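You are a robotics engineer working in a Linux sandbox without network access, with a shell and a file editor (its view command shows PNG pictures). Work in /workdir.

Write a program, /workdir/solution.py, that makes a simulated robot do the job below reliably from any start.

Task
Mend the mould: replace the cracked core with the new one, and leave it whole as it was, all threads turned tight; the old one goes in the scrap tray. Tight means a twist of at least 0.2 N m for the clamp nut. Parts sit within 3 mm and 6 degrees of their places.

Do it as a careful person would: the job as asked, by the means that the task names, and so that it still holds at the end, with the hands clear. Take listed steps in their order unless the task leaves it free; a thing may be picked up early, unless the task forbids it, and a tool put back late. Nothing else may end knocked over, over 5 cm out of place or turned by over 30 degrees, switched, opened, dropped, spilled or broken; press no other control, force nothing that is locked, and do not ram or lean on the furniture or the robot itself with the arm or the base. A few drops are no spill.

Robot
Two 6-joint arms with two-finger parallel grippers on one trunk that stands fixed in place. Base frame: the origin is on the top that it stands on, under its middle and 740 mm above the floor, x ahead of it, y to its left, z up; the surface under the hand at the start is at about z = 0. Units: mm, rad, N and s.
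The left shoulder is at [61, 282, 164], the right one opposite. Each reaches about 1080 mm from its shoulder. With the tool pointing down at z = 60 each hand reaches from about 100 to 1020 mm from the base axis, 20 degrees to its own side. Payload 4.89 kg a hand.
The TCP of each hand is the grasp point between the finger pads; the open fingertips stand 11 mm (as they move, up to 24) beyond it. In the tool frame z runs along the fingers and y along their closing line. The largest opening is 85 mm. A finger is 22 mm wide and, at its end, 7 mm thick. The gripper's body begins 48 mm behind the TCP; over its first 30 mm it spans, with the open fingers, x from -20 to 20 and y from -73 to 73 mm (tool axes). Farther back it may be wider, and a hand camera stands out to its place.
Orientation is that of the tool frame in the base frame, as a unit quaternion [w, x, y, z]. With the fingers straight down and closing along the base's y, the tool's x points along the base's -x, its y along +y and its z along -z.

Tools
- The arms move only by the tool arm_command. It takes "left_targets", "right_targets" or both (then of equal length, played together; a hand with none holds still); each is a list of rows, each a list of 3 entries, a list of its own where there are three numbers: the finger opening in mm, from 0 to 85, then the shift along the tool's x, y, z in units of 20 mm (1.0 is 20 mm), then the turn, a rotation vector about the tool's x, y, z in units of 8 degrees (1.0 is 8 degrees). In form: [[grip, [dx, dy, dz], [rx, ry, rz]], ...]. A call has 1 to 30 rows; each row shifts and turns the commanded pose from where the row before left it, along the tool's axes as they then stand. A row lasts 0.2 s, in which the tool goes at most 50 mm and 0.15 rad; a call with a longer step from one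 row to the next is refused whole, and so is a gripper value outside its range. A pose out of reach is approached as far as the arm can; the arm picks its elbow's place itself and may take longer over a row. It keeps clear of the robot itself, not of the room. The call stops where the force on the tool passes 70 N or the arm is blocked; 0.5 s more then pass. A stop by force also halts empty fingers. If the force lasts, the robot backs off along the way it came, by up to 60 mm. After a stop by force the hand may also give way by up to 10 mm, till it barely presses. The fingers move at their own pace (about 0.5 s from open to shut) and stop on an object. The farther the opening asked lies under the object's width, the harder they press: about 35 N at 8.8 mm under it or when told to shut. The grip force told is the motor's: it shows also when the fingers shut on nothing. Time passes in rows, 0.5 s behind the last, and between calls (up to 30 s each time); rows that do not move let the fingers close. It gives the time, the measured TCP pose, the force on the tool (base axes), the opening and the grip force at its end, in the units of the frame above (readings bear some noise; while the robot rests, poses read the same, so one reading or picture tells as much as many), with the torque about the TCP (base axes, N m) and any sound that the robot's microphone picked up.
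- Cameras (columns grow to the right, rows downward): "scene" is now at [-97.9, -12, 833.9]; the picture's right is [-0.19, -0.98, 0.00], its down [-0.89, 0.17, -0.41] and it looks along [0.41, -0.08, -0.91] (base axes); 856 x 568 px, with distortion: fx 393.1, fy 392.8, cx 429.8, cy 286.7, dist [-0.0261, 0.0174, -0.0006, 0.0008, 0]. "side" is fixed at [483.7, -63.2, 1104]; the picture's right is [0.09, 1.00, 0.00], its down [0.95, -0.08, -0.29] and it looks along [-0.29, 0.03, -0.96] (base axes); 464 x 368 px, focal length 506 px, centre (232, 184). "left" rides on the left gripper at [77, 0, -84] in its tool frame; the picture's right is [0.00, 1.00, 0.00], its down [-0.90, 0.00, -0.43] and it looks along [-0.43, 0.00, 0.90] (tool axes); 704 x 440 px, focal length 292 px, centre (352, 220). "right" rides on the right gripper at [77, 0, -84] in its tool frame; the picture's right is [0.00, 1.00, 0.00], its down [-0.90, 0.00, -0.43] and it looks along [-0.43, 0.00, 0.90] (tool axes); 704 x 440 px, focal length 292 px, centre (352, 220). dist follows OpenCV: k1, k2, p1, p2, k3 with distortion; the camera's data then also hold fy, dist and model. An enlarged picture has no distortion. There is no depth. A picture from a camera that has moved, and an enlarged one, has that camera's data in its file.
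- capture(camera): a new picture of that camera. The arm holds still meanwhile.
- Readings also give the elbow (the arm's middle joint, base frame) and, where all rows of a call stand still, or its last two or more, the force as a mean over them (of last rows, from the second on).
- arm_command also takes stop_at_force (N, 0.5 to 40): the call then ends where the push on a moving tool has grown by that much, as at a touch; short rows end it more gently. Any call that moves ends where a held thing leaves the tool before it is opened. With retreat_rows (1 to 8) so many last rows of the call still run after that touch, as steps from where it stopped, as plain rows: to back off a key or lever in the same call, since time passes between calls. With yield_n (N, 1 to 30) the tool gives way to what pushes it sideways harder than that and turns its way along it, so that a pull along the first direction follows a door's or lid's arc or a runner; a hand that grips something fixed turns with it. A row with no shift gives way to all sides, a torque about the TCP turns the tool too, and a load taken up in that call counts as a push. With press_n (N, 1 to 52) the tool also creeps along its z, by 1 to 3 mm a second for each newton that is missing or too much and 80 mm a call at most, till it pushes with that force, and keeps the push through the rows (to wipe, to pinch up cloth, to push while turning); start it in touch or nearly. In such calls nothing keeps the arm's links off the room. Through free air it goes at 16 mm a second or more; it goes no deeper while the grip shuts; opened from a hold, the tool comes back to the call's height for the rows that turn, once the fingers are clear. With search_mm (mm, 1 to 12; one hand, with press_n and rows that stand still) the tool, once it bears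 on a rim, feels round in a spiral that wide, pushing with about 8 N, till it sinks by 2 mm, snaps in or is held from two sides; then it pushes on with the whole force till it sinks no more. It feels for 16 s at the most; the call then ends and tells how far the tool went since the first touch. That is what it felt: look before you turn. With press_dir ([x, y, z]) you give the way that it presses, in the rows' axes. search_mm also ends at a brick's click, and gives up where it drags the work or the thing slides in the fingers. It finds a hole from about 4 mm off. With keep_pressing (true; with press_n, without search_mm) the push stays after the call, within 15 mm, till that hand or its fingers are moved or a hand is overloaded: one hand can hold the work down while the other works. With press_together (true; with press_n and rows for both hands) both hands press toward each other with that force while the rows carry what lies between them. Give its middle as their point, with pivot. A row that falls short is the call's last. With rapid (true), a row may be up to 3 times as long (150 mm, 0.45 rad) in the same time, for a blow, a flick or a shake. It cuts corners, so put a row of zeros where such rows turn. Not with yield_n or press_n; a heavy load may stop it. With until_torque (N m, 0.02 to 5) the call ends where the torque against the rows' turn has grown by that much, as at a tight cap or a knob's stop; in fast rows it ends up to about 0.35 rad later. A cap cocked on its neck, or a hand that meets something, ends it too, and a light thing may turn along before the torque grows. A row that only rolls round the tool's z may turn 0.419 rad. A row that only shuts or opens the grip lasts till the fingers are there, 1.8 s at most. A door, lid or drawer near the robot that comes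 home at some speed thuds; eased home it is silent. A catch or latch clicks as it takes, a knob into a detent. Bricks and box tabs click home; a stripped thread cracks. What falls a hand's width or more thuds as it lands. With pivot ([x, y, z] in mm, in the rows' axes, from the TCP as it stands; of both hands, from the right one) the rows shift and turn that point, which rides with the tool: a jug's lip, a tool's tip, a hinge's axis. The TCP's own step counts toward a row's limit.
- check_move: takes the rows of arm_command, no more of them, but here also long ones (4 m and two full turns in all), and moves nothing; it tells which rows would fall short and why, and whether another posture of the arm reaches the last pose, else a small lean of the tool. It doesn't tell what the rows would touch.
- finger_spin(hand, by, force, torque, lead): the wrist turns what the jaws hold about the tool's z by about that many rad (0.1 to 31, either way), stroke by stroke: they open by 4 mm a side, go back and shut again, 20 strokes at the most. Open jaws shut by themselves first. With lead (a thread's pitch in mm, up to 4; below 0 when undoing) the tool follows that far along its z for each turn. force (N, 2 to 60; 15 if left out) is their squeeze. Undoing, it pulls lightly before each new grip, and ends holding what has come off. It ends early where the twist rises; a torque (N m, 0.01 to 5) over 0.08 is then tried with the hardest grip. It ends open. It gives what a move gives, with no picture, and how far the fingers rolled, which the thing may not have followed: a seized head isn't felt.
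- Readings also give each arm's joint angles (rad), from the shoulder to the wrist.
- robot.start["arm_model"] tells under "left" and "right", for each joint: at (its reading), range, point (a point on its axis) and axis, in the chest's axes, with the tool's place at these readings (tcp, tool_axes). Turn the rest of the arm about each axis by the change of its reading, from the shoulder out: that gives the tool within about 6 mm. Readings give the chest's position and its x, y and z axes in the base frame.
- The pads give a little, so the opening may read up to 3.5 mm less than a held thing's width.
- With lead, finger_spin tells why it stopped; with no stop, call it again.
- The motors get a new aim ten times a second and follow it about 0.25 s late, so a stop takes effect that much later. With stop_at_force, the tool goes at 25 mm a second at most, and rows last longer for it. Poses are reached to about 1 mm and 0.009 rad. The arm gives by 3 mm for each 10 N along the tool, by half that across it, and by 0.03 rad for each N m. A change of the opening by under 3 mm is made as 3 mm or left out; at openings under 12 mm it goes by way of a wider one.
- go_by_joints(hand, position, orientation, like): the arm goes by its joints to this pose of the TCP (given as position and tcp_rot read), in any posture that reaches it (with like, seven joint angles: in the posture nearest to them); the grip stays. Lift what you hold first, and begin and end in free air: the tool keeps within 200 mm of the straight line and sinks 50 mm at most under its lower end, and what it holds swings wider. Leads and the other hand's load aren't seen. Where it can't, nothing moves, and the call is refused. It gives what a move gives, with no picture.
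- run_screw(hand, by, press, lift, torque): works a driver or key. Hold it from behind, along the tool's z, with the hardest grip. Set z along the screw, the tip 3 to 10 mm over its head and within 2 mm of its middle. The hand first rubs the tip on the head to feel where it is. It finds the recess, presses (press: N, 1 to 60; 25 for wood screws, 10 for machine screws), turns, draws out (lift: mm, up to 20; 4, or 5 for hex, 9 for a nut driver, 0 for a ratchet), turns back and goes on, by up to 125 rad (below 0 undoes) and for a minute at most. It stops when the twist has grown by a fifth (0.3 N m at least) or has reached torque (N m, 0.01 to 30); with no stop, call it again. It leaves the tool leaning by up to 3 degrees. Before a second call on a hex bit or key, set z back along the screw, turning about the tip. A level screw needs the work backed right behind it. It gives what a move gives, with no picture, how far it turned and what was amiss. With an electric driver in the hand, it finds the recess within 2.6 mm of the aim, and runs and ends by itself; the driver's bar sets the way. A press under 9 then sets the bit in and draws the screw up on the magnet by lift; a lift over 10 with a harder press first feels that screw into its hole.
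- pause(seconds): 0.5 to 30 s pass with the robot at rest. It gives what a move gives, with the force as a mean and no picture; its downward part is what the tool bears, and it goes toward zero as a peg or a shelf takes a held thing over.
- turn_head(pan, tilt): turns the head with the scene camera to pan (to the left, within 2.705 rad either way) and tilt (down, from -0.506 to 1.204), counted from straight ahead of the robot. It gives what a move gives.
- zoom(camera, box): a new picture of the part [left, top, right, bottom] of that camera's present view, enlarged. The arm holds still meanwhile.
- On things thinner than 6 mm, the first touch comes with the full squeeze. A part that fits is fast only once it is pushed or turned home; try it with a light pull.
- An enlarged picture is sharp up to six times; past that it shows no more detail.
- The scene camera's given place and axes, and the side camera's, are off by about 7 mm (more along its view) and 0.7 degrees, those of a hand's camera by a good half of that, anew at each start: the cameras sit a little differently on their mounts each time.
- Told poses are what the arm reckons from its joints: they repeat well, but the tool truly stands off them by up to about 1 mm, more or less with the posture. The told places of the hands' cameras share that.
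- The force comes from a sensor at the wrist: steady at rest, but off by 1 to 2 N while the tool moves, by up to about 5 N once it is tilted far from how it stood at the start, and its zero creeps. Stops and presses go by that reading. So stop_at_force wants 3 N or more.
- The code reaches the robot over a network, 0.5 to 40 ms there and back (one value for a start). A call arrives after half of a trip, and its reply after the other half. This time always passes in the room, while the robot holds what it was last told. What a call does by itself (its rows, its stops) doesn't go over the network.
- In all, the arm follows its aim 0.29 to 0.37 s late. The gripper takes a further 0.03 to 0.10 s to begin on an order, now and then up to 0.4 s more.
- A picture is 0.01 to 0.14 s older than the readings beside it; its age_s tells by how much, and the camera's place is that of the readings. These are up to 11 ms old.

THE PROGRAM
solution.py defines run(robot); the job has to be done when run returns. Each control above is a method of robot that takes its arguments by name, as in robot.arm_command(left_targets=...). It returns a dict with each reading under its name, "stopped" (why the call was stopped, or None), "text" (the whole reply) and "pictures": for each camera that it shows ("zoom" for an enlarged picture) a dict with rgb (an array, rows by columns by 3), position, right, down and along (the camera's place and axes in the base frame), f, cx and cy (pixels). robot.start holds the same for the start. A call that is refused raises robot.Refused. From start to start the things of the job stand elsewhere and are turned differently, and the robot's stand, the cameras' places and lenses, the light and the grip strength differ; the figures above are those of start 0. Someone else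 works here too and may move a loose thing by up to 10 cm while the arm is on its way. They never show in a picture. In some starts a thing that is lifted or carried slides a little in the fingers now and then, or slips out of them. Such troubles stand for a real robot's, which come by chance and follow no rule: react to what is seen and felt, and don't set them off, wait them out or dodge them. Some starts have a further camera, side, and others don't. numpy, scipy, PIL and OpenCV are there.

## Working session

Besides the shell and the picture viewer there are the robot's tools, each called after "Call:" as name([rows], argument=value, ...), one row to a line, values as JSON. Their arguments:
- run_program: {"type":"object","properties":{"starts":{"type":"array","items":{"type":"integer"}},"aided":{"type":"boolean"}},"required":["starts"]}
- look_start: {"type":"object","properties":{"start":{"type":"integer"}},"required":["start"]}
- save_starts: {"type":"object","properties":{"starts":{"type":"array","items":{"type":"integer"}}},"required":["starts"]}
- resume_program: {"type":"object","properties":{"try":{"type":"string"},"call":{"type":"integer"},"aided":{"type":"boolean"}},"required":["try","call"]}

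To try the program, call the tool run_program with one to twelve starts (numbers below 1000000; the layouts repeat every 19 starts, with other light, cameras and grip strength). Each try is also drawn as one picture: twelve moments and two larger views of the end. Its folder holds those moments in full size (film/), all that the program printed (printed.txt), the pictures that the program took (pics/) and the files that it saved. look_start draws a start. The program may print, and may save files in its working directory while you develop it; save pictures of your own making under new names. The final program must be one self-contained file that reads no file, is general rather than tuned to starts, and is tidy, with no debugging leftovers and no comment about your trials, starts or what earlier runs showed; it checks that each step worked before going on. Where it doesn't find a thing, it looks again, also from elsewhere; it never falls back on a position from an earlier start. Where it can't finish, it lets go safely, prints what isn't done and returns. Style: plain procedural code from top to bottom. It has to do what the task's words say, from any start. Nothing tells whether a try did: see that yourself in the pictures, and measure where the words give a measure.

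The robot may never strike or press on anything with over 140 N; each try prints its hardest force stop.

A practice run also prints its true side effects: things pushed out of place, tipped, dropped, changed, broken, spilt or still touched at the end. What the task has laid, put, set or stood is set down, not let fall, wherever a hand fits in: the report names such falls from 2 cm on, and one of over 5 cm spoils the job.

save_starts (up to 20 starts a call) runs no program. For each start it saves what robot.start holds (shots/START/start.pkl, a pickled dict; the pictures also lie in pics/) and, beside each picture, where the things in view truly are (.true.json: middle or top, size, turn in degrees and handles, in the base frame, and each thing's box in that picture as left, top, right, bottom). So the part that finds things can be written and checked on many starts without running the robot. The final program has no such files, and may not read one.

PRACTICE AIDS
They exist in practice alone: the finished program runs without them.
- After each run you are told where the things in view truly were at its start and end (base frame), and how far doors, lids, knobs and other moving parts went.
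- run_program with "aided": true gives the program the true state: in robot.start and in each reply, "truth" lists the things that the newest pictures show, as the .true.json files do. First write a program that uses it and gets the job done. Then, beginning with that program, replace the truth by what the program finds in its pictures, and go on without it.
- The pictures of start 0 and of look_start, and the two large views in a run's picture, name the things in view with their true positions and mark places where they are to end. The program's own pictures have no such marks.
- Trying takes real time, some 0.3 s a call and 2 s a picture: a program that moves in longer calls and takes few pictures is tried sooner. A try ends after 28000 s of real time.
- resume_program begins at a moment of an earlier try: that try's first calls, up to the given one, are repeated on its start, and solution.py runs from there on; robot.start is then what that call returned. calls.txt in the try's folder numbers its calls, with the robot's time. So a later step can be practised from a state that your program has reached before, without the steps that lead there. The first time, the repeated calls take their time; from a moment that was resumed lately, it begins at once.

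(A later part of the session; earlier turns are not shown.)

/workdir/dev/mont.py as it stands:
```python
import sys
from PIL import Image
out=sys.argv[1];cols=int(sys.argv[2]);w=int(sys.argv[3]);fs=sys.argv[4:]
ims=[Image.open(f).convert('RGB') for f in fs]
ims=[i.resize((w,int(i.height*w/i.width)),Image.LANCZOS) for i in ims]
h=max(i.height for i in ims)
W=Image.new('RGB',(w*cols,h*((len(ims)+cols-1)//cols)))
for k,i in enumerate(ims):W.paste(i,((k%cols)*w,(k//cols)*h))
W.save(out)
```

View /workdir/pics/m.png

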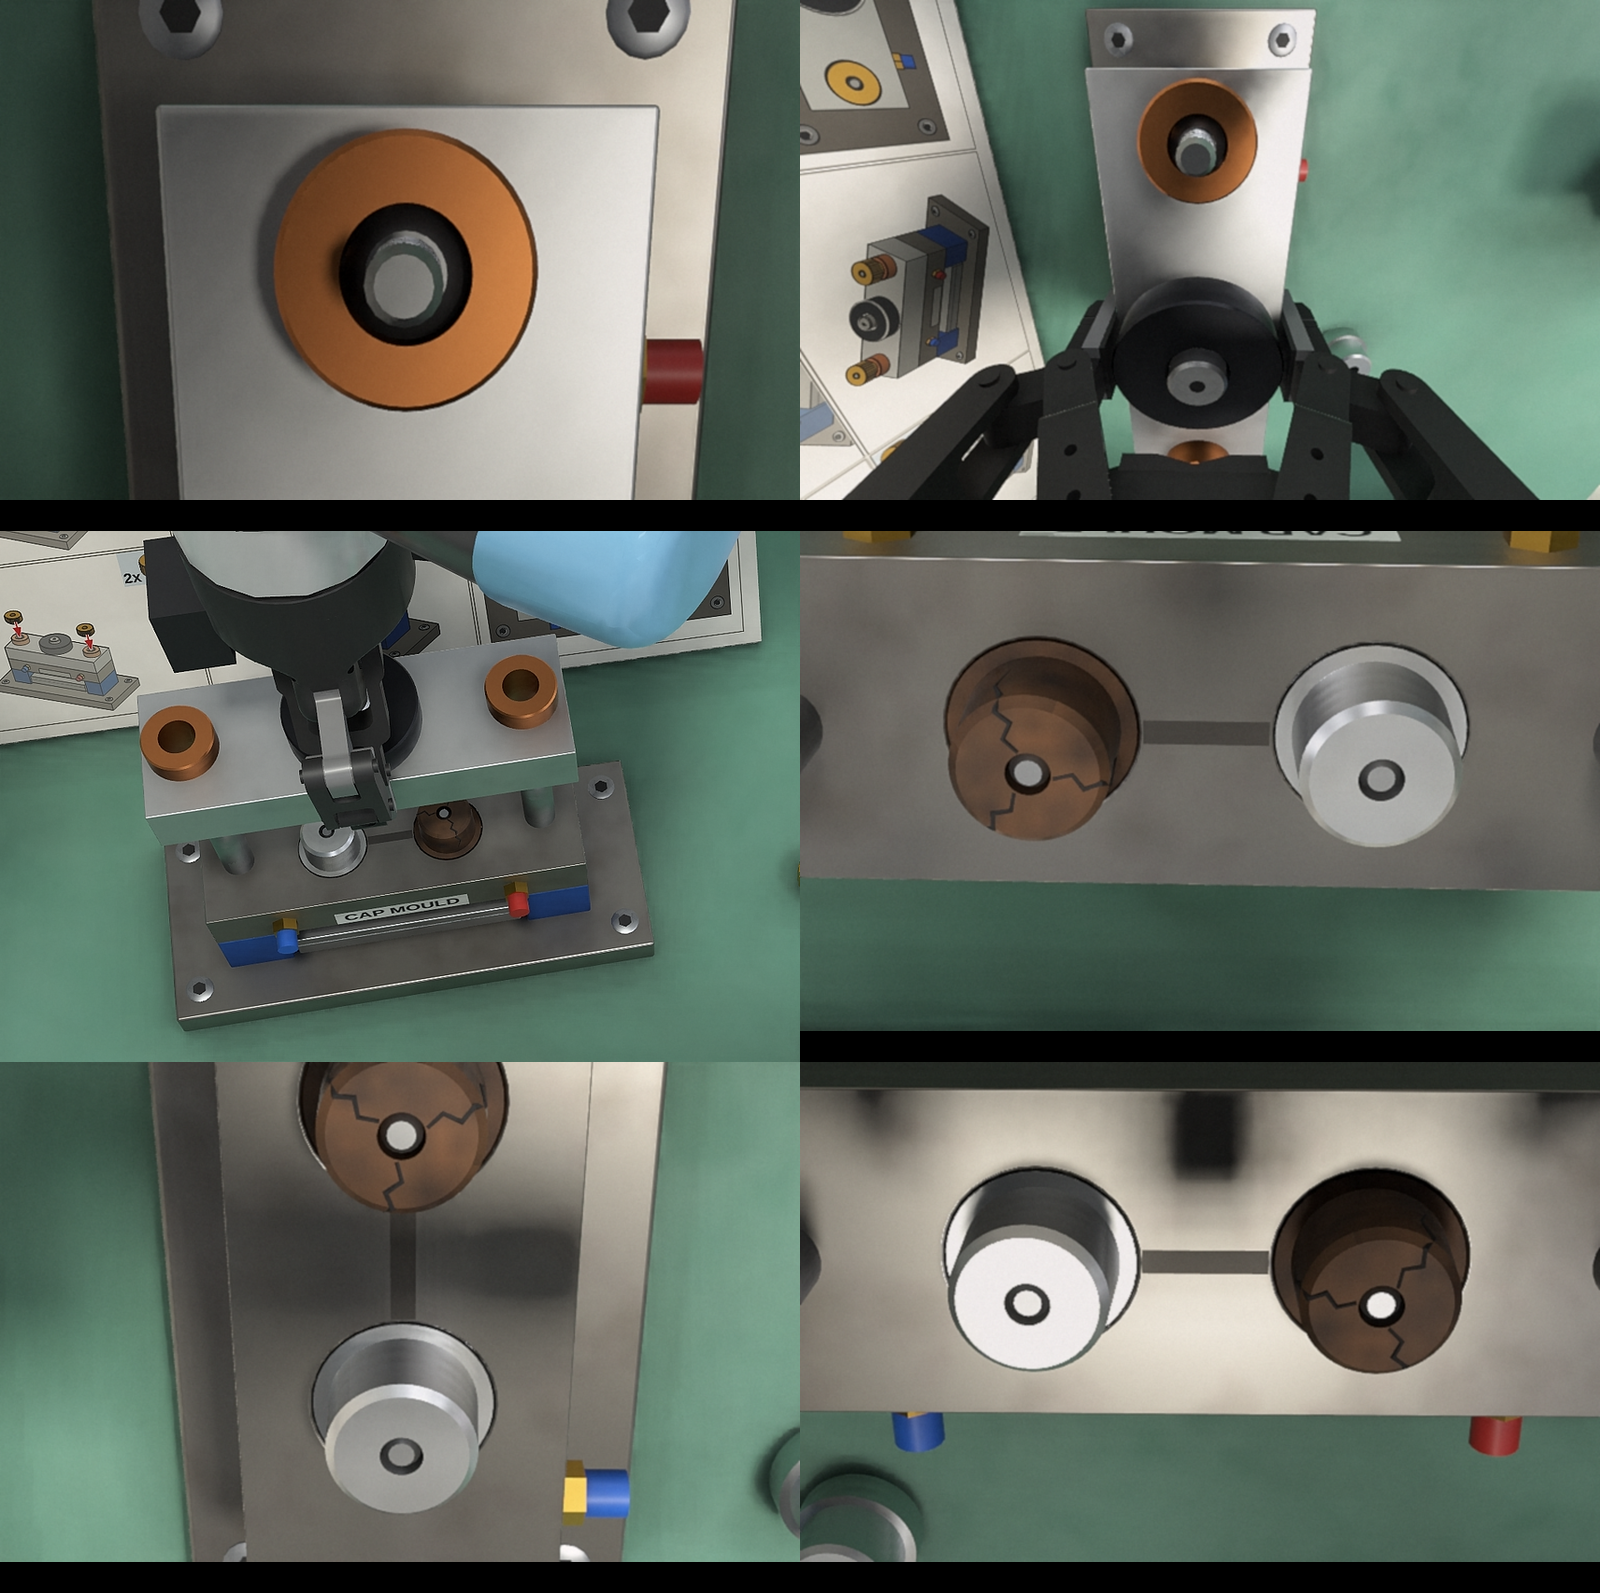

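```bash
cd /workdir/dev; cat > lib0.py <<'EOF'
import numpy as np, pickle
from scipy.spatial.transform import Rotation as Rot
np.set_printoptions(precision=2, suppress=True, linewidth=160)
S={}
def upd(r):
    S['r']=r
    return r
def pose(h,r=None):
    r=r or S['r']
    q=r[h+'_tcp_rot']
    return np.array(r[h+'_position'],float), Rot.from_quat([q[1],q[2],q[3],q[0]]).as_matrix()
def down(yaw,tilt=0):
    return Rot.from_euler('z',yaw,degrees=True).as_matrix()@np.diag([-1.,1,-1])@Rot.from_euler('y',tilt,degrees=True).as_matrix()
def rows_to(p0,R0,p,R,g,step=40,astep=0.13):
    rv=Rot.from_matrix(R0.T@R).as_rotvec()
    n=max(1,int(np.ceil(max(np.linalg.norm(p-p0)/step,np.linalg.norm(rv)/astep))))
    rows=[];Rc=R0
    for i in range(n):
        rows.append([float(g),(Rc.T@(p-p0)/n/20).tolist(),(np.degrees(rv)/n/8).tolist()])
        Rc=Rc@Rot.from_rotvec(rv/n).as_matrix()
    return rows
def show(h,tag=''):
    r=S['r'];p,R=pose(h)
    e=Rot.from_matrix(R@np.diag([-1.,1,-1])).as_euler('xyz',degrees=True)
    print(f"{tag} t={r['t']} p={p} e={e.round(1)} F={r[h+'_wrist_force']} T={r[h+'_torque']} o={r[h+'_opening']} gf={r[h+'_grip_force']} {(r['stopped'] or '')[:100]}")
def cmd(h):
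    return S.get('c'+h) or pose(h)
def move(robot,h,p,R=None,g=None,step=40,astep=0.13,hold=0,quiet=False,**kw):
    p0,R0=cmd(h)
    if R is None:R=R0
    if g is None:g=S.get('g'+h,85)
    S['g'+h]=g
    p=np.array(p,float)
    rows=rows_to(p0,R0,p,R,g,step,astep)+[[float(g),[0,0,0],[0,0,0]]]*hold
    for i in range(0,len(rows),30):
        r=upd(robot.arm_command(**{h+'_targets':rows[i:i+30]},**kw))
        if r['stopped']:break
    S['c'+h]=(p,R)
    if r['stopped'] or 'press_n' in kw or 'yield_n' in kw: S['c'+h]=None
    if not quiet:show(h,'move')
    return r
def roll(robot,h,a,dz=0,g=None,rate=0.4,hold=0,**kw):
    if g is None:g=S.get('g'+h,85)
    S['g'+h]=g
    n=int(np.ceil(abs(a)/rate))
    p0,R0=cmd(h)
    r=upd(robot.arm_command(**{h+'_targets':[[float(g),[0,0,dz/n/20],[0,0,np.degrees(a)/n/8]]]*n+[[float(g),[0,0,0],[0,0,0]]]*hold},**kw))
    S['c'+h]=(p0+R0[:,2]*dz,R0@Rot.from_rotvec([0,0,a]).as_matrix())
    if r['stopped'] or 'press_n' in kw or 'yield_n' in kw: S['c'+h]=None
    show(h,'roll')
    return r
def grip(robot,h,g,n=1,quiet=False):
    S['g'+h]=g
    r=upd(robot.arm_command(**{h+'_targets':[[float(g),[0,0,0],[0,0,0]]]*n}))
    if not quiet:show(h,'grip')
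    return r
def truth(name,r=None):
    r=r or S['r']
    return [t for t in r['truth'] if t['name']==name and 'centre' in t]
def extra(r):
    keys=('t:','left_','right_','chest ','head pan','right joints')
    print('   >>',' | '.join(l for l in r['text'].split('\n') if not l.startswith(keys)))
def tr(robot,*names,cam='right'):
    r=robot.capture(camera=cam)
    for t in r['truth']:
        if 'centre' in t and (not names or t['name'] in names): print('     truth',t['name'],t['centre'],t['yaw'],t['tilt'],t['foot_top_z'])
    return r
def zoomat(robot,h,P,half):
    p,R=pose(h)
    q=R.T@(np.array(P,float)-p)-[77,0,-84]
    z=q@[-.4306,0,.9025]
    u=352+292.3*q[1]/z;v=220+292.3*(q@[-.9025,0,-.4306])/z
    w=292.3*half/z
    return robot.zoom(camera=h,box=[int(max(0,u-w*1.6)),int(max(0,v-w)),int(min(704,u+w*1.6)),int(min(440,v+w))])
EOF
cat > e4.py <<'EOF'
def run(robot):
    upd(robot.start)
    c=np.array([275,50,83.])
    h='right'
    move(robot,h,[c[0],c[1],190],down(90),80,hold=2)
    for d in ([.3,0,0],[.6,0,0],[.6,.3,0],[.6,.6,0],[0,0,0],[0,0,0]):
        move(robot,h,np.array([c[0],c[1],190])+d,hold=1)
    move(robot,h,[c[0],c[1],92],down(90),80,step=15,hold=2)
    grip(robot,h,0,3)
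    move(robot,h,[c[0],c[1],160],down(90),step=4,hold=2)
    move(robot,h,[330,-130,160],down(90))
    move(robot,h,[330,-130,30],down(90))
    move(robot,h,[330,-130,15],down(90),step=2,stop_at_force=8)
    grip(robot,h,80,2)
    pp=pose(h)[0]
    move(robot,h,[330,-130,170],down(90),50)
    move(robot,h,[275,24,170],down(90),45)
    move(robot,h,[275,24,96.5],down(90),45,step=15,hold=1)
    grip(robot,h,0,2)
    tr(robot,'cracked core')
    move(robot,h,[275,24,130],down(90),step=4,hold=1)
    move(robot,h,[275,24,170],down(90))
    tr(robot,'cracked core')
    zoomat(robot,h,[275,24,80],25)
    move(robot,h,[370,-290,170],down(0))
    move(robot,h,[370,-290,50],down(0))
    move(robot,h,[370,-290,30],down(0),step=2,stop_at_force=4)
    grip(robot,h,40,2)
    move(robot,h,[370,-290,170],down(0))
    move(robot,h,[175,134,170],down(0),50)
    move(robot,h,[175,134,36.5],down(0),50,step=20,hold=1)
    grip(robot,h,0,2)
    move(robot,h,[175,134,170],down(0))
    move(robot,h,[275,24,170],down(90))
    move(robot,h,[275,24,128],down(90),hold=1)
    tr(robot,'new core')
    for z in range(124,93,-3):
        move(robot,h,[275,24,z],down(90),step=2,stop_at_force=5)
    tr(robot,'new core')
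    grip(robot,h,45,2)
    move(robot,h,[275,24,170],down(90),80)
    tr(robot,'new core','cavity plate')
    move(robot,h,[330,-130,170],down(90))
    move(robot,h,pp,down(90),step=20,hold=1)
    grip(robot,h,0,2)
    move(robot,h,[330,-130,160],down(90),step=15)
    move(robot,h,[275,50,160],down(90))
    move(robot,h,[275,50,148],down(90),hold=1)
    tr(robot,'cavity plate','guide bush')
    for z in range(142,88,-6):
        move(robot,h,[275,50,z],down(90),step=2,stop_at_force=12)
    tr(robot,'cavity plate','guide bush')
    grip(robot,h,80,2)
    move(robot,h,[275,50,170],down(90),50)
    tr(robot)
EOF
cat lib0.py e4.py > ../solution.py
```

```text
(no output)
```

Call:
resume_program(try="004_start0", call=55, aided=true)

```text
start 0: the program ran to its end; ended at 645 s after 70 calls; force stops 1, the hardest at 70 N; side effects: none; picture: runs/007_start0/film.png
truly, at the start (base frame, mm): new core middle [175.0, 134.0, 13.0], turned -77.0 degrees; cavity plate middle [275.0, 50.0, 83.0], turned -90.0 degrees; sprue bush middle [275.0, 50.0, 94.0], turned -90.0 degrees; locating ring middle [275.0, 50.0, 104.0], turned -90.0 degrees; guide bush middle [275.0, 118.0, 89.0], turned -90.0 degrees; guide bush middle [275.0, -18.0, 89.0], turned -90.0 degrees; clamp nut middle [275.0, 118.0, 114.0], turned -90.0 degrees; clamp nut middle [275.0, -18.0, 114.0], turned -90.0 degrees; scrap tray top [370.0, -290.0, 4.0], turned -90.0 degrees; leaflet middle [485.0, 64.0, 133.0], turned -91.0 degrees; scrap tray middle [370.0, -290.0, 16.0], turned -90.0 degrees
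truly, at the end (base frame, mm): sound core middle [275.0, 76.0, 73.0], turned -89.0 degrees; new core middle [175.0, 134.0, 13.0], turned -77.0 degrees; cavity plate middle [113.0, -23.0, 28.0], turned -95.0 degrees; sprue bush middle [135.0, -25.0, 28.0], turned -95.0 degrees; locating ring middle [158.0, -22.0, 8.0], turned -99.0 degrees; guide bush middle [151.0, 46.0, 12.0], turned 136.0 degrees; guide bush middle [126.0, -93.0, 27.0], turned -72.0 degrees; clamp nut middle [170.0, -149.0, 8.0], turned -96.0 degrees; clamp nut middle [250.0, -150.0, 8.0], turned 89.0 degrees; cracked core middle [275.0, 24.0, 73.0], turned -90.0 degrees; scrap tray top [370.0, -290.0, 4.0], turned -90.0 degrees; leaflet middle [485.0, 64.0, 133.0], turned -91.0 degrees; scrap tray middle [370.0, -290.0, 16.0], turned -90.0 degrees
-0.13, -0.01, 0.01] o=0.0 gf=25.4 
move t=630.6 p=[275.3  49.6 147.7] e=[ 0.3 -0.2 90. ] F=[-0.4, 1.3, 0.9] T=[-0.2, -0.04, 0.0] o=0.0 gf=25.1 
     truth cavity plate [113.0, -23.0, 28.0] -95.0 90 [0.0, 56.0]
     truth guide bush [151.0, 46.0, 12.0] 136.0 79 [-8.0, 33.0]
     truth guide bush [126.0, -93.0, 27.0] -72.0 97 [7.0, 46.0]
move t=631.9 p=[275.1  49.7 141.2] e=[ 0.3 -0.2 90. ] F=[0.4, 1.2, 0.7] T=[-0.17, 0.08, 0.0] o=0.0 gf=25.9 
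move t=633.2 p=[275.3  50.  135.1] e=[ 0.3 -0.2 90. ] F=[-0.6, 1.5, 0.8] T=[-0.23, -0.07, 0.0] o=0.0 gf=26.5 
move t=634.4 p=[275.1  49.8 129.2] e=[ 0.3 -0.2 90. ] F=[-0.3, 1.4, 0.6] T=[-0.22, -0.03, 0.02] o=0.0 gf=25.6 
move t=635.7 p=[275.3  50.2 123.8] e=[ 0.3 -0.2 90. ] F=[-0.3, 1.1, 1.0] T=[-0.17, -0.04, 0.01] o=0.0 gf=26.0 
move t=636.9 p=[275.2  50.  117.1] e=[ 0.3 -0.2 90. ] F=[0.4, 1.3, 0.8] T=[-0.19, 0.08, 0.0] o=0.0 gf=25.6 
move t=638.2 p=[275.3  50.2 110.9] e=[ 0.3 -0.2 90. ] F=[0.3, 1.5, 0.8] T=[-0.22, 0.06, 0.02] o=0.0 gf=25.8 
move t=639.5 p=[275.3  50.2 105.1] e=[ 0.3 -0.2 90. ] F=[-0.1, 1.1, 1.1] T=[-0.16, 0.0, 0.02] o=0.0 gf=25.2 
move t=640.7 p=[275.2  50.2  99.6] e=[ 0.3 -0.2 90. ] F=[0.1, 1.6, 0.3] T=[-0.21, 0.03, 0.01] o=0.0 gf=26.1 
move t=642.0 p=[275.3  50.1  94.2] e=[ 0.3 -0.2 90. ] F=[-0.6, 0.4, 4.2] T=[-0.19, 0.02, -0.01] o=0.0 gf=26.0 
     truth cavity plate [113.0, -23.0, 28.0] -95.0 90 [0.0, 56.0]
     truth guide bush [151.0, 46.0, 12.0] 136.0 79 [-8.0, 33.0]
     truth guide bush [126.0, -93.0, 27.0] -72.0 97 [7.0, 46.0]
grip t=643.6 p=[275.1  50.   93. ] e=[ 0.3  0.  90. ] F=[0.3, 1.0, 0.5] T=[-0.14, 0.02, 0.02] o=80.7 gf=0.0 
move t=644.7 p=[275.3  49.9 169.1] e=[ 0.2 -0.2 90. ] F=[0.2, 1.3, -0.4] T=[-0.19, 0.03, 0.01] o=49.7 gf=0.1 
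     truth sound core [275.0, 76.0, 73.0] -89.0 0 [60.0, 86.0]
     truth new core [175.0, 134.0, 13.0] -77.0 0 [0.0, 26.0]
     truth cavity plate [113.0, -23.0, 28.0] -95.0 90 [0.0, 56.0]
     truth sprue bush [135.0, -25.0, 28.0] -95.0 90 [10.0, 46.0]
     truth locating ring [158.0, -22.0, 8.0] -99.0 180 [0.0, 15.0]
     truth guide bush [151.0, 46.0, 12.0] 136.0 79 [-8.0, 33.0]
     truth guide bush [126.0, -93.0, 27.0] -72.0 97 [7.0, 46.0]
     truth clamp nut [170.0, -149.0, 8.0] -96.0 0 [0.0, 15.0]
     truth clamp nut [250.0, -150.0, 8.0] 89.0 0 [0.0, 15.0]
     truth cracked core [275.0, 24.0, 73.0] -90.0 0 [60.0, 86.0]
     truth leaflet [485.0, 64.0, 133.0] -91.0 0 [0.0, 265.0]
     truth scrap tray [370.0, -290.0, 16.0] -90.0 0 [0.0, 32.0]
```

```bash
cd /workdir; d=$(ls -d runs/* | tail -1); cat $d/printed.txt | cut -c1-170 | head -62; ls $d/pics/*.png; tail -1 $d/calls.txt
```

```text
move t=555.3 p=[275.2  50.1 189.9] e=[-0.2 -0.  89.8] F=[-0.5, 0.6, 1.0] T=[-0.08, -0.07, 0.02] o=80.7 gf=0.1 
move t=556.3 p=[275.2  50.  190. ] e=[-0.2 -0.  89.8] F=[-0.5, 0.6, 0.9] T=[-0.08, -0.08, 0.01] o=80.7 gf=0.1 
move t=557.4 p=[275.2  50.  190. ] e=[-0.2 -0.  89.8] F=[-0.4, 0.7, 0.9] T=[-0.11, -0.05, 0.01] o=80.7 gf=0.1 
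move t=558.5 p=[275.2  50.  190. ] e=[-0.2 -0.  89.8] F=[-0.3, 0.6, 0.9] T=[-0.1, -0.04, 0.01] o=80.7 gf=0.0 
move t=559.5 p=[275.6  50.9 189.7] e=[-0.2 -0.  89.8] F=[-0.3, 0.4, 0.7] T=[-0.06, -0.04, 0.0] o=80.5 gf=0.1 
move t=560.5 p=[275.3  50.1 189.5] e=[-0.2 -0.  89.8] F=[-0.1, 0.6, 0.8] T=[-0.1, 0.01, 0.01] o=80.5 gf=0.1 
move t=561.6 p=[275.3  50.1 189.5] e=[-0.2 -0.  89.8] F=[-0.3, 0.4, 0.9] T=[-0.06, -0.03, 0.01] o=80.5 gf=0.0 
move t=564.1 p=[275.5  49.9  91.5] e=[-0.2 -0.  89.8] F=[0.4, 1.1, 1.4] T=[-0.18, 0.07, 0.01] o=80.7 gf=0.0 
grip t=565.5 p=[275.2  49.8  91.8] e=[-0.2 -0.2 89.8] F=[1.9, 0.9, 0.9] T=[0.1, 0.18, -0.05] o=55.9 gf=34.7 
move t=570.0 p=[275.2  49.8 159.6] e=[-0.2 -0.  89.8] F=[0.0, 1.6, -9.7] T=[-0.23, 0.01, 0.02] o=55.9 gf=35.0 
move t=571.6 p=[ 329.5 -130.1  159.7] e=[ 0.   0.  89.8] F=[0.1, 1.4, -9.2] T=[-0.22, 0.04, 0.0] o=55.9 gf=34.7 
move t=573.1 p=[ 330.  -129.7   31.5] e=[ 0.  -0.5 90. ] F=[-0.3, 1.1, -5.0] T=[0.13, 0.09, 0.05] o=55.9 gf=34.7 
move t=574.2 p=[ 329.7 -129.6   31.1] e=[ 0.1 -0.2 89.9] F=[0.2, 1.2, -8.5] T=[-0.13, 0.03, 0.0] o=55.9 gf=34.5 stopped in row 3 (right hand): the force on the tool chang
grip t=575.5 p=[ 330.5 -129.9   31. ] e=[ 0.1 -0.2 89.9] F=[-0.2, 1.2, 1.0] T=[-0.18, -0.01, 0.0] o=79.6 gf=0.0 
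move t=577.1 p=[ 329.4 -130.   169.4] e=[ 0.1  0.2 89.8] F=[0.3, 0.8, -9.6] T=[-0.12, 0.05, -0.01] o=55.9 gf=21.2 
move t=578.9 p=[273.7  24.  168.8] e=[ 0.1  0.1 89.8] F=[0.5, 0.5, -9.3] T=[-0.08, 0.05, 0.0] o=55.9 gf=34.5 
move t=580.7 p=[276.1  23.9 121.6] e=[ 0.2 -0.3 90.2] F=[-0.7, 0.7, -7.6] T=[-0.06, 0.08, 0.05] o=55.9 gf=34.5 stopped in row 6 (right hand): the force on the tool passed
grip t=581.7 p=[276.4  23.9 122. ] e=[-0.1 -0.1 90.1] F=[0.4, 1.1, -8.9] T=[-0.22, 0.08, 0.01] o=55.9 gf=34.7 
move t=583.2 p=[275.5  23.5 129.5] e=[-0.1 -0.2 90. ] F=[0.4, 0.9, -10.0] T=[-0.18, 0.08, 0.0] o=55.9 gf=34.4 
move t=584.1 p=[274.8  23.9 169.4] e=[ 0.  -0.2 90. ] F=[0.0, 0.9, -10.1] T=[-0.22, 0.0, 0.0] o=55.9 gf=34.4 
move t=587.4 p=[ 369.4 -289.9  169.6] e=[ 0.1 -0.   0.1] F=[-0.1, 1.4, -9.6] T=[-0.2, 0.07, 0.01] o=55.9 gf=34.2 
move t=588.6 p=[ 370.5 -290.    52.3] e=[ 0.2 -0.8  0.1] F=[0.9, 1.3, -3.5] T=[-0.23, -0.29, 0.09] o=55.9 gf=34.1 
move t=590.0 p=[ 369.8 -290.2   47.8] e=[ 0.1 -0.6  0.2] F=[0.0, 1.2, -8.0] T=[-0.18, 0.02, 0.0] o=55.9 gf=34.0 stopped in row 4 (right hand): the force on the tool chang
grip t=591.0 p=[ 369.9 -290.2   48.2] e=[ 0.2 -0.2  0.2] F=[0.7, 1.1, -8.3] T=[-0.2, 0.02, 0.01] o=55.9 gf=34.2 
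move t=592.5 p=[ 369.5 -289.5  169. ] e=[-0.   0.1 -0.2] F=[0.2, 1.4, -9.9] T=[-0.2, 0.04, 0.0] o=55.9 gf=33.9 
move t=595.7 p=[177.4 135.1 168.2] e=[-0.1  0.2 -0.2] F=[0.3, 0.5, -9.6] T=[-0.08, 0.04, 0.0] o=55.9 gf=21.5 
move t=597.9 p=[178.  136.7  44.8] e=[ 0.2 -0.1 -0.2] F=[-2.3, -0.2, 16.2] T=[-0.28, -0.07, 0.05] o=55.9 gf=21.1 
grip t=599.0 p=[178.  136.7  44.8] e=[ 0.2 -0.1 -0.2] F=[-2.3, -0.7, 16.1] T=[-0.12, 0.0, 0.01] o=55.9 gf=34.9 
move t=600.4 p=[177.6 134.4 167.8] e=[-0.5 -0.2 -0.2] F=[0.1, 0.8, -10.0] T=[-0.15, -0.09, 0.0] o=55.9 gf=34.4 
move t=603.7 p=[277.   24.  168.4] e=[ 0.1  0.2 89.6] F=[-0.3, 1.2, -9.1] T=[-0.08, -0.03, 0.0] o=55.9 gf=34.2 
move t=604.9 p=[277.5  24.3 129.1] e=[ 0.2  0.9 89.6] F=[0.5, 1.0, -1.7] T=[-0.38, 0.08, 0.04] o=55.7 gf=33.8 
     truth new core [175.0, 134.0, 13.0] -77.0 0 [0.0, 26.0]
move t=606.0 p=[277.4  23.7 124.2] e=[ 0.1  0.7 89.6] F=[0.2, 0.1, -5.1] T=[-0.37, 0.07, 0.03] o=55.7 gf=34.4 
move t=607.1 p=[277.2  24.  120.3] e=[ 0.2  0.7 89.6] F=[0.2, 0.2, -5.5] T=[-0.31, 0.08, 0.0] o=55.7 gf=34.0 
move t=608.4 p=[277.2  24.2 118.9] e=[ 0.2  0.8 89.5] F=[-0.1, 2.0, -9.1] T=[-0.28, 0.02, 0.01] o=55.7 gf=34.1 stopped in row 2 (right hand): the force on the tool change
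move t=609.8 p=[275.4  23.9 118.2] e=[ 0.  -0.5 90. ] F=[0.0, 1.0, -7.9] T=[-0.18, 0.04, -0.01] o=55.7 gf=34.3 stopped in row 3 (right hand): the force on the tool change
move t=611.0 p=[275.4  23.7 117.8] e=[-0.1  0.1 90. ] F=[0.1, 1.1, -8.7] T=[-0.2, 0.03, 0.0] o=55.7 gf=34.4 stopped in row 3 (right hand): the force on the tool changed b
move t=612.1 p=[275.7  24.3 117.8] e=[-0.1  0.1 90. ] F=[0.6, 1.2, -8.9] T=[-0.23, 0.11, 0.0] o=55.7 gf=34.3 stopped in row 3 (right hand): the force on the tool changed 
move t=613.2 p=[275.7  24.  117.3] e=[-0.1 -0.2 90. ] F=[0.1, 1.2, -9.2] T=[-0.24, 0.03, 0.01] o=55.7 gf=34.2 stopped in row 3 (right hand): the force on the tool changed
move t=614.3 p=[275.6  23.7 116.6] e=[-0.1 -0.2 90. ] F=[0.1, 1.4, -8.4] T=[-0.25, 0.03, 0.0] o=55.7 gf=33.7 stopped in row 3 (right hand): the force on the tool changed 
move t=615.4 p=[275.6  24.5 116.4] e=[-0.1 -0.2 90. ] F=[0.0, 1.4, -8.6] T=[-0.22, 0.02, 0.0] o=55.7 gf=34.0 stopped in row 3 (right hand): the force on the tool changed 
move t=616.6 p=[275.6  24.3 115.9] e=[-0.1 -0.1 90. ] F=[0.0, 0.8, -8.3] T=[-0.21, 0.02, 0.01] o=55.7 gf=34.0 stopped in row 3 (right hand): the force on the tool changed
move t=617.8 p=[275.5  24.6 115.8] e=[-0.1  0.1 90. ] F=[0.3, 1.5, -8.0] T=[-0.2, 0.04, 0.01] o=55.7 gf=34.1 stopped in row 3 (right hand): the force on the tool changed 
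     truth new core [175.0, 134.0, 13.0] -77.0 0 [0.0, 26.0]
grip t=618.9 p=[275.5  24.6 115.9] e=[-0.2  0.  90. ] F=[0.0, 0.8, -8.4] T=[-0.15, 0.03, 0.0] o=55.7 gf=34.3 
move t=619.9 p=[276.   23.9 169.9] e=[ 0.3 -0.2 90. ] F=[0.0, 1.6, 0.1] T=[-0.25, 0.02, -0.01] o=80.5 gf=0.0 
     truth new core [175.0, 134.0, 13.0] -77.0 0 [0.0, 26.0]
     truth cavity plate [275.0, 27.0, 120.0] -90.0 20 [78.0, 162.0]
move t=621.6 p=[ 331.  -130.7  169.4] e=[ 0.4 -0.2 90. ] F=[-0.3, 1.2, 0.7] T=[-0.19, -0.03, 0.01] o=80.5 gf=0.0 
move t=623.8 p=[ 330.8 -130.3   30.2] e=[ 0.2 -0.1 90. ] F=[-0.2, 0.8, 1.4] T=[-0.14, -0.01, 0.01] o=80.5 gf=0.1 
grip t=625.5 p=[ 330.7 -130.3   30.1] e=[ 0.2 -0.1 90. ] F=[0.0, 0.7, 1.2] T=[-0.12, 0.0, 0.0] o=0.0 gf=25.9 
move t=628.0 p=[ 330.5 -130.5  159. ] e=[ 0.2 -0.1 90. ] F=[-0.2, 1.1, 0.2] T=[-0.18, -0.01, 0.01] o=0.0 gf=25.7 
move t=629.6 p=[275.1  50.1 159.4] e=[ 0.2  0.1 90. ] F=[-0.1, 0.9, 0.5] T=[-0.13, -0.01, 0.01] o=0.0 gf=25.4 
move t=630.6 p=[275.3  49.6 147.7] e=[ 0.3 -0.2 90. ] F=[-0.4, 1.3, 0.9] T=[-0.2, -0.04, 0.0] o=0.0 gf=25.1 
     truth cavity plate [113.0, -23.0, 28.0] -95.0 90 [0.0, 56.0]
     truth guide bush [151.0, 46.0, 12.0] 136.0 79 [-8.0, 33.0]
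     truth guide bush [126.0, -93.0, 27.0] -72.0 97 [7.0, 46.0]
move t=631.9 p=[275.1  49.7 141.2] e=[ 0.3 -0.2 90. ] F=[0.4, 1.2, 0.7] T=[-0.17, 0.08, 0.0] o=0.0 gf=25.9 
move t=633.2 p=[275.3  50.  135.1] e=[ 0.3 -0.2 90. ] F=[-0.6, 1.5, 0.8] T=[-0.23, -0.07, 0.0] o=0.0 gf=26.5 
move t=634.4 p=[275.1  49.8 129.2] e=[ 0.3 -0.2 90. ] F=[-0.3, 1.4, 0.6] T=[-0.22, -0.03, 0.02] o=0.0 gf=25.6 
move t=635.7 p=[275.3  50.2 123.8] e=[ 0.3 -0.2 90. ] F=[-0.3, 1.1, 1.0] T=[-0.17, -0.04, 0.01] o=0.0 gf=26.0 
move t=636.9 p=[275.2  50.  117.1] e=[ 0.3 -0.2 90. ] F=[0.4, 1.3, 0.8] T=[-0.19, 0.08, 0.0] o=0.0 gf=25.6 
runs/007_start0/pics/091_right.png
runs/007_start0/pics/094_right.png
runs/007_start0/pics/095_zoom.png
runs/007_start0/pics/107_right.png
runs/007_start0/pics/120_right.png
runs/007_start0/pics/123_right.png
runs/007_start0/pics/130_right.png
runs/007_start0/pics/140_right.png
runs/007_start0/pics/144_right.png
125 644.7 s capture
```

```bash
cd /workdir/dev; python3 - <<'EOF'
s=open('e4.py').read()
s=s.replace("move(robot,h,[330,-130,170],down(90),50)","move(robot,h,[330,-130,170],down(90))")
s=s.replace("move(robot,h,[275,24,170],down(90),80)","move(robot,h,[275,24,170],down(90),45);grip(robot,h,80)")
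s=s.replace("move(robot,h,[275,50,170],down(90),50)","move(robot,h,[275,50,170],down(90))")
s=s.replace("""    for d in ([.3,0,0],[.6,0,0],[.6,.3,0],[.6,.6,0],[0,0,0],[0,0,0]):
        move(robot,h,np.array([c[0],c[1],190])+d,hold=1)
""","")
s=s.replace("330,-130,30]","330,-130,36]")
s=s.replace("range(124,93,-3)","(120,114,108,104,100,96,93)").replace("range(142,88,-6)","(135,125,115,105,95,89)")
s+="""
    move(robot,h,[250,-150,170],down(90),45)
    move(robot,h,[250,-150,27],down(90),hold=1)
    grip(robot,h,0,2)
    move(robot,h,[250,-150,170],down(90))
    move(robot,h,[275,-18,170],down(90))
    move(robot,h,[275,-18,152],down(90),hold=1)
    tr(robot,'clamp nut')
    move(robot,h,[275,-18,130],step=1,stop_at_force=4)
    tr(robot,'clamp nut')
"""
open('e4.py','w').write(s)
EOF
cat lib0.py e4.py > ../solution.py
```

```text
(no output)
```

Call:
resume_program(try="004_start0", call=55, aided=true)

```text
start 0: the program ran to its end; ended at 649 s after 67 calls; force stops 1, the hardest at 70 N; side effects: none; picture: runs/008_start0/film.png
truly, at the start (base frame, mm): new core middle [175.0, 134.0, 13.0], turned -77.0 degrees; cavity plate middle [275.0, 50.0, 83.0], turned -90.0 degrees; sprue bush middle [275.0, 50.0, 94.0], turned -90.0 degrees; locating ring middle [275.0, 50.0, 104.0], turned -90.0 degrees; guide bush middle [275.0, 118.0, 89.0], turned -90.0 degrees; guide bush middle [275.0, -18.0, 89.0], turned -90.0 degrees; clamp nut middle [275.0, 118.0, 114.0], turned -90.0 degrees; clamp nut middle [275.0, -18.0, 114.0], turned -90.0 degrees; scrap tray top [370.0, -290.0, 4.0], turned -90.0 degrees; leaflet middle [485.0, 64.0, 133.0], turned -91.0 degrees; scrap tray middle [370.0, -290.0, 16.0], turned -90.0 degrees
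truly, at the end (base frame, mm): new core middle [275.0, 24.0, 73.0], turned 14.0 degrees; cavity plate middle [274.0, 50.0, 83.0], turned -90.0 degrees; sprue bush middle [275.0, 49.0, 94.0], turned -80.0 degrees; locating ring middle [275.0, 49.0, 104.0], turned -85.0 degrees; guide bush middle [275.0, 118.0, 89.0], turned -149.0 degrees; guide bush middle [275.0, -18.0, 89.0], turned -49.0 degrees; clamp nut middle [170.0, -149.0, 8.0], turned -96.0 degrees; clamp nut middle [181.0, -192.0, 8.0], turned 84.0 degrees; cracked core middle [370.0, -289.0, 17.0], turned -180.0 degrees; scrap tray top [370.0, -290.0, 4.0], turned -90.0 degrees; leaflet middle [485.0, 64.0, 133.0], turned -91.0 degrees; scrap tray middle [370.0, -290.0, 16.0], turned -90.0 degrees
 -4.9] T=[-0.42, -0.03, 0.01] o=55.9 gf=34.7 
move t=634.4 p=[275.2  49.   92.6] e=[ 0.1  0.2 90.1] F=[0.5, 1.0, 0.3] T=[-0.18, -0.02, 0.04] o=55.9 gf=34.8 
     truth cavity plate [275.0, 50.0, 83.0] -90.0 0 [70.0, 96.0]
     truth guide bush [275.0, 118.0, 89.0] -149.0 0 [72.0, 106.0]
     truth guide bush [275.0, -18.0, 89.0] -49.0 0 [72.0, 106.0]
grip t=636.1 p=[275.2  49.   92.7] e=[ 0.1  0.1 90.1] F=[0.1, 1.4, 0.7] T=[-0.21, 0.02, 0.01] o=80.0 gf=0.2 
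move t=637.4 p=[274.9  48.9 170.3] e=[ 0.   0.  90.1] F=[-0.3, 1.1, -0.1] T=[-0.16, -0.02, 0.01] o=80.0 gf=0.0 
     truth new core [275.0, 24.0, 73.0] 14.0 0 [60.0, 86.0]
     truth cavity plate [274.0, 50.0, 83.0] -90.0 0 [70.0, 96.0]
     truth sprue bush [275.0, 49.0, 94.0] -80.0 0 [71.0, 116.0]
     truth locating ring [275.0, 49.0, 104.0] -85.0 0 [96.0, 111.0]
     truth guide bush [275.0, 118.0, 89.0] -149.0 0 [72.0, 106.0]
     truth guide bush [275.0, -18.0, 89.0] -49.0 0 [72.0, 106.0]
     truth clamp nut [170.0, -149.0, 8.0] -96.0 0 [0.0, 15.0]
     truth clamp nut [250.0, -150.0, 8.0] 89.0 0 [0.0, 15.0]
     truth cracked core [370.0, -289.0, 17.0] -180.0 0 [4.0, 30.0]
     truth leaflet [485.0, 64.0, 133.0] -91.0 0 [0.0, 265.0]
     truth scrap tray [370.0, -290.0, 16.0] -90.0 0 [0.0, 32.0]
move t=639.3 p=[ 248.9 -150.3  169.9] e=[ 0.1 -0.2 90. ] F=[0.4, 0.7, 0.3] T=[-0.13, 0.08, 0.0] o=44.9 gf=0.0 
move t=640.9 p=[ 249.6 -150.7   35.2] e=[ 0.6  0.5 90.2] F=[0.1, 1.6, 0.8] T=[-0.23, 0.02, 0.01] o=44.9 gf=0.1 stopped in row 5 (right hand): the force on the tool passed its limit at 70 N (the readings are from
grip t=642.4 p=[ 249.8 -150.6   35.2] e=[ 0.6  0.4 90.2] F=[0.0, 1.4, 0.7] T=[-0.22, 0.02, 0.01] o=0.0 gf=28.6 
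move t=643.9 p=[ 249.5 -150.   171. ] e=[ 0.1  0.1 90. ] F=[-0.2, 1.1, 0.4] T=[-0.16, -0.03, -0.02] o=0.0 gf=28.8 
move t=645.3 p=[274.5 -17.8 170.2] e=[ 0.2  0.4 90.1] F=[0.1, 1.2, 0.5] T=[-0.17, 0.03, 0.01] o=0.0 gf=28.0 
move t=646.4 p=[275.  -18.  153.1] e=[ 0.2  0.1 90.1] F=[-0.1, 1.4, 0.9] T=[-0.22, 0.01, 0.02] o=0.0 gf=27.8 
     truth clamp nut [170.0, -149.0, 8.0] -96.0 0 [0.0, 15.0]
     truth clamp nut [181.0, -192.0, 8.0] 84.0 0 [0.0, 15.0]
move t=648.9 p=[274.9 -18.  145.9] e=[ 0.2  0.2 90.1] F=[0.0, 1.4, 1.4] T=[-0.21, 0.0, 0.02] o=0.0 gf=27.9 stopped in row 10 (right hand): the force on the tool changed by as much as was asked; the commanded
     truth clamp nut [170.0, -149.0, 8.0] -96.0 0 [0.0, 15.0]
     truth clamp nut [181.0, -192.0, 8.0] 84.0 0 [0.0, 15.0]
```

```bash
cd /workdir; d=$(ls -d runs/* | tail -1); cat $d/printed.txt | cut -c1-140 | sed -n '9,58p'; ls $d/pics/*.png; tail -1 $d/calls.txt
```

```text
move t=571.2 p=[ 328.9 -130.   170.4] e=[ 0.   0.  89.8] F=[0.2, 1.0, 0.0] T=[-0.13, 0.03, 0.0] o=80.0 gf=0.2 
move t=572.8 p=[273.6  24.6 169.7] e=[-0.   0.2 89.8] F=[0.5, 0.8, 1.1] T=[-0.11, 0.1, 0.01] o=44.9 gf=0.1 
move t=574.7 p=[274.7  24.5  97. ] e=[ 0.2  0.  89.8] F=[-0.1, 1.2, 1.2] T=[-0.19, 0.01, 0.02] o=44.9 gf=0.1 
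grip t=576.1 p=[275.   24.4  97.3] e=[ 0.   0.  89.8] F=[1.6, 0.9, 1.6] T=[-0.15, 0.0, 0.02] o=24.4 gf=35.0 
     truth cracked core [275.0, 24.0, 73.0] -90.0 0 [60.0, 86.0]
move t=578.9 p=[274.9  24.4 130.2] e=[ 0.   0.  89.8] F=[0.1, 0.9, -0.7] T=[-0.13, 0.01, 0.0] o=24.4 gf=34.9 
move t=579.7 p=[274.7  24.1 169.7] e=[ 0.2  0.  89.8] F=[0.1, 0.9, -0.7] T=[-0.11, 0.01, 0.0] o=24.4 gf=34.6 
     truth cracked core [274.0, 24.0, 146.0] -90.0 0 [133.0, 159.0]
move t=583.0 p=[ 370.1 -289.4  169.9] e=[-0.1 -0.2  0. ] F=[-0.1, 1.5, -0.9] T=[-0.22, -0.01, 0.0] o=24.4 gf=35.0 
move t=584.3 p=[ 370.  -289.3   50. ] e=[-0.1 -0.2  0. ] F=[0.3, 1.0, -0.3] T=[-0.14, 0.06, 0.01] o=24.4 gf=34.7 
move t=586.2 p=[ 370.5 -289.5   41.2] e=[ 0.  -0.2  0. ] F=[0.3, 1.3, 0.6] T=[-0.17, 0.01, 0.01] o=24.4 gf=34.9 stopped in row 7 (right hand
grip t=587.4 p=[ 370.5 -289.5   41.2] e=[ 0.  -0.2  0. ] F=[-0.3, 1.2, 0.6] T=[-0.19, -0.01, 0.02] o=39.6 gf=0.0 
move t=588.9 p=[ 369.7 -290.1  169.9] e=[ 0.1 -0.2 -0. ] F=[0.2, 1.2, 0.6] T=[-0.17, 0.06, 0.0] o=39.6 gf=0.1 
move t=592.1 p=[173.7 133.  170.3] e=[ 0.  -0.1  0. ] F=[0.2, 0.9, 0.3] T=[-0.13, 0.03, 0.01] o=49.7 gf=0.1 
move t=594.3 p=[174.5 133.3  36.8] e=[0.1 0.  0. ] F=[-0.2, 1.1, 0.9] T=[-0.18, -0.01, 0.0] o=49.7 gf=0.0 
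grip t=595.8 p=[174.4 133.2  37.1] e=[ 0.1 -0.1 -0. ] F=[-0.5, 0.5, 1.6] T=[-0.17, -0.01, -0.01] o=23.9 gf=34.7 
move t=597.2 p=[174.1 132.9 170.7] e=[0.1 0.  0. ] F=[0.1, 1.3, -1.0] T=[-0.2, 0.01, 0.01] o=23.9 gf=34.6 
move t=600.5 p=[274.4  23.  169.9] e=[ 0.1  0.1 90.2] F=[0.3, 1.1, -0.9] T=[-0.18, 0.05, 0.0] o=23.9 gf=35.0 
move t=601.8 p=[274.7  23.1 128. ] e=[ 0.   0.  90.1] F=[-0.3, 1.2, -0.5] T=[-0.18, -0.04, 0.02] o=23.9 gf=34.8 
     truth new core [274.0, 24.0, 104.0] 13.0 0 [91.0, 117.0]
move t=603.3 p=[274.7  23.4 120.6] e=[ 0.   0.  90.1] F=[0.0, 1.1, 0.5] T=[-0.15, -0.02, 0.0] o=23.9 gf=34.4 
move t=604.5 p=[275.   23.2 114.4] e=[ 0.   0.  90.1] F=[1.0, 1.7, 0.7] T=[-0.17, 0.06, 0.01] o=23.9 gf=34.6 
move t=605.8 p=[275.   23.6 108.6] e=[ 0.   0.  90.1] F=[-0.3, 1.1, 0.2] T=[-0.18, -0.03, 0.01] o=23.9 gf=34.4 
move t=606.8 p=[274.8  23.6 104.2] e=[-0.2  0.  90.1] F=[2.4, 0.2, 0.5] T=[-0.04, -0.07, 0.02] o=23.9 gf=35.0 
move t=607.9 p=[274.8  23.7 100.6] e=[ 0.   0.  90.1] F=[0.5, 1.3, -0.1] T=[-0.16, -0.02, 0.03] o=23.9 gf=35.4 
move t=608.9 p=[274.9  23.6  97. ] e=[ 0.   0.  90.1] F=[-0.3, 0.9, 2.3] T=[-0.2, 0.01, 0.03] o=23.9 gf=34.5 
move t=610.1 p=[274.9  23.6  97. ] e=[ 0.   0.  90.1] F=[0.0, 1.4, 1.2] T=[-0.18, -0.01, 0.02] o=23.9 gf=35.1 stopped in row 2 (right hand):
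     truth new core [275.0, 24.0, 73.0] 13.0 0 [60.0, 86.0]
grip t=611.4 p=[274.9  23.6  96.9] e=[ 0.   0.  90.1] F=[0.0, 1.4, 0.9] T=[-0.21, 0.0, 0.02] o=45.3 gf=0.0 
move t=612.4 p=[274.6  23.5 170.2] e=[-0.  -0.2 90.1] F=[-0.4, 1.1, 0.1] T=[-0.16, -0.03, -0.01] o=45.3 gf=0.0 
grip t=613.5 p=[274.6  23.6 170.2] e=[ 0.   0.  90.1] F=[-0.2, 1.0, 0.3] T=[-0.13, -0.02, -0.01] o=80.5 gf=0.1 
     truth new core [275.0, 24.0, 73.0] 13.0 0 [60.0, 86.0]
     truth cavity plate [330.0, -131.0, 22.0] -90.0 6 [0.0, 44.0]
move t=615.2 p=[ 329.7 -130.4  169.8] e=[-0.  -0.2 90.2] F=[0.1, 1.4, 0.3] T=[-0.21, 0.02, 0.01] o=80.5 gf=0.0 
move t=617.4 p=[ 329.5 -131.2   30.8] e=[ 0.   0.  90.2] F=[0.0, 1.3, 0.7] T=[-0.22, 0.0, 0.0] o=80.5 gf=0.1 
grip t=619.3 p=[ 329.2 -131.3   30.9] e=[ 0.   0.  90.2] F=[-0.1, -2.3, 1.8] T=[-0.14, 0.1, -0.11] o=55.9 gf=34.8 
move t=621.8 p=[ 330.  -131.1  160.4] e=[ 0.2 -0.  90.2] F=[-0.3, 0.7, -9.5] T=[-0.11, -0.04, 0.0] o=55.9 gf=34.8 
move t=623.4 p=[274.5  48.5 160.5] e=[ 0.   0.  90.2] F=[2.2, -1.0, -8.9] T=[0.05, 0.12, 0.03] o=55.9 gf=34.9 
move t=624.5 p=[274.5  49.  148.8] e=[ 0.1  0.1 90.2] F=[0.0, 1.2, -8.5] T=[-0.18, 0.01, 0.0] o=55.9 gf=35.4 
     truth cavity plate [274.0, 49.0, 139.0] -90.0 7 [116.0, 162.0]
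     truth guide bush [274.0, 116.0, 153.0] -146.0 7 [134.0, 173.0]
     truth guide bush [274.0, -19.0, 137.0] -45.0 7 [118.0, 157.0]
move t=626.6 p=[274.8  49.2 135. ] e=[ 0.1  0.1 90.2] F=[0.1, 1.2, -9.0] T=[-0.18, 0.03, 0.02] o=55.9 gf=35.1 
move t=628.2 p=[275.   49.1 125. ] e=[ 0.1  0.1 90.2] F=[0.5, 0.6, -8.4] T=[-0.16, 0.02, 0.04] o=55.9 gf=34.6 
move t=629.9 p=[275.1  48.9 115.4] e=[ 0.1  0.1 90.2] F=[0.3, 1.9, -7.8] T=[-0.22, 0.02, 0.03] o=55.9 gf=34.1 
move t=631.5 p=[275.2  49.8 106.2] e=[ 0.   0.2 90.2] F=[1.0, 5.7, -6.2] T=[-0.32, 0.03, 0.05] o=55.9 gf=34.8 
move t=633.2 p=[275.3  48.9  96.3] e=[ 0.2  0.4 90. ] F=[-0.1, 2.3, -4.9] T=[-0.42, -0.03, 0.01] o=55.9 gf=34.7 
move t=634.4 p=[275.2  49.   92.6] e=[ 0.1  0.2 90.1] F=[0.5, 1.0, 0.3] T=[-0.18, -0.02, 0.04] o=55.9 gf=34.8 
     truth cavity plate [275.0, 50.0, 83.0] -90.0 0 [70.0, 96.0]
     truth guide bush [275.0, 118.0, 89.0] -149.0 0 [72.0, 106.0]
runs/008_start0/pics/084_right.png
runs/008_start0/pics/087_right.png
runs/008_start0/pics/088_zoom.png
runs/008_start0/pics/101_right.png
runs/008_start0/pics/109_right.png
runs/008_start0/pics/113_right.png
runs/008_start0/pics/121_right.png
runs/008_start0/pics/128_right.png
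runs/008_start0/pics/131_right.png
runs/008_start0/pics/138_right.png
runs/008_start0/pics/141_right.png
122 649.0 s capture
```

```bash
cd /workdir; ls runs/008_start0/film; tail -12 runs/008_start0/calls.txt; grep -n "passed its limit" runs/008_start0/printed.txt | cut -c1-400;  python3 dev/mont.py pics/m.png 2 704 runs/008_start0/pics/{131_right,138_right,088_zoom,087_right}.png
```

```text
00_551s.png
01_551s.png
02_583s.png
03_583s.png
04_583s.png
05_615s.png
06_615s.png
07_649s.png
08_649s.png
09_649s.png
10_649s.png
11_649s.png
111 636.1 s arm_command
112 637.4 s arm_command
113 637.4 s capture
114 639.3 s arm_command
115 640.9 s arm_command
116 642.4 s arm_command
117 643.9 s arm_command
118 645.3 s arm_command
119 646.4 s arm_command
120 646.4 s capture
121 648.9 s arm_command
122 649.0 s capture
74:move t=640.9 p=[ 249.6 -150.7   35.2] e=[ 0.6  0.5 90.2] F=[0.1, 1.6, 0.8] T=[-0.23, 0.02, 0.01] o=44.9 gf=0.1 stopped in row 5 (right hand): the force on the tool passed its limit at 70 N (the readings are from
```

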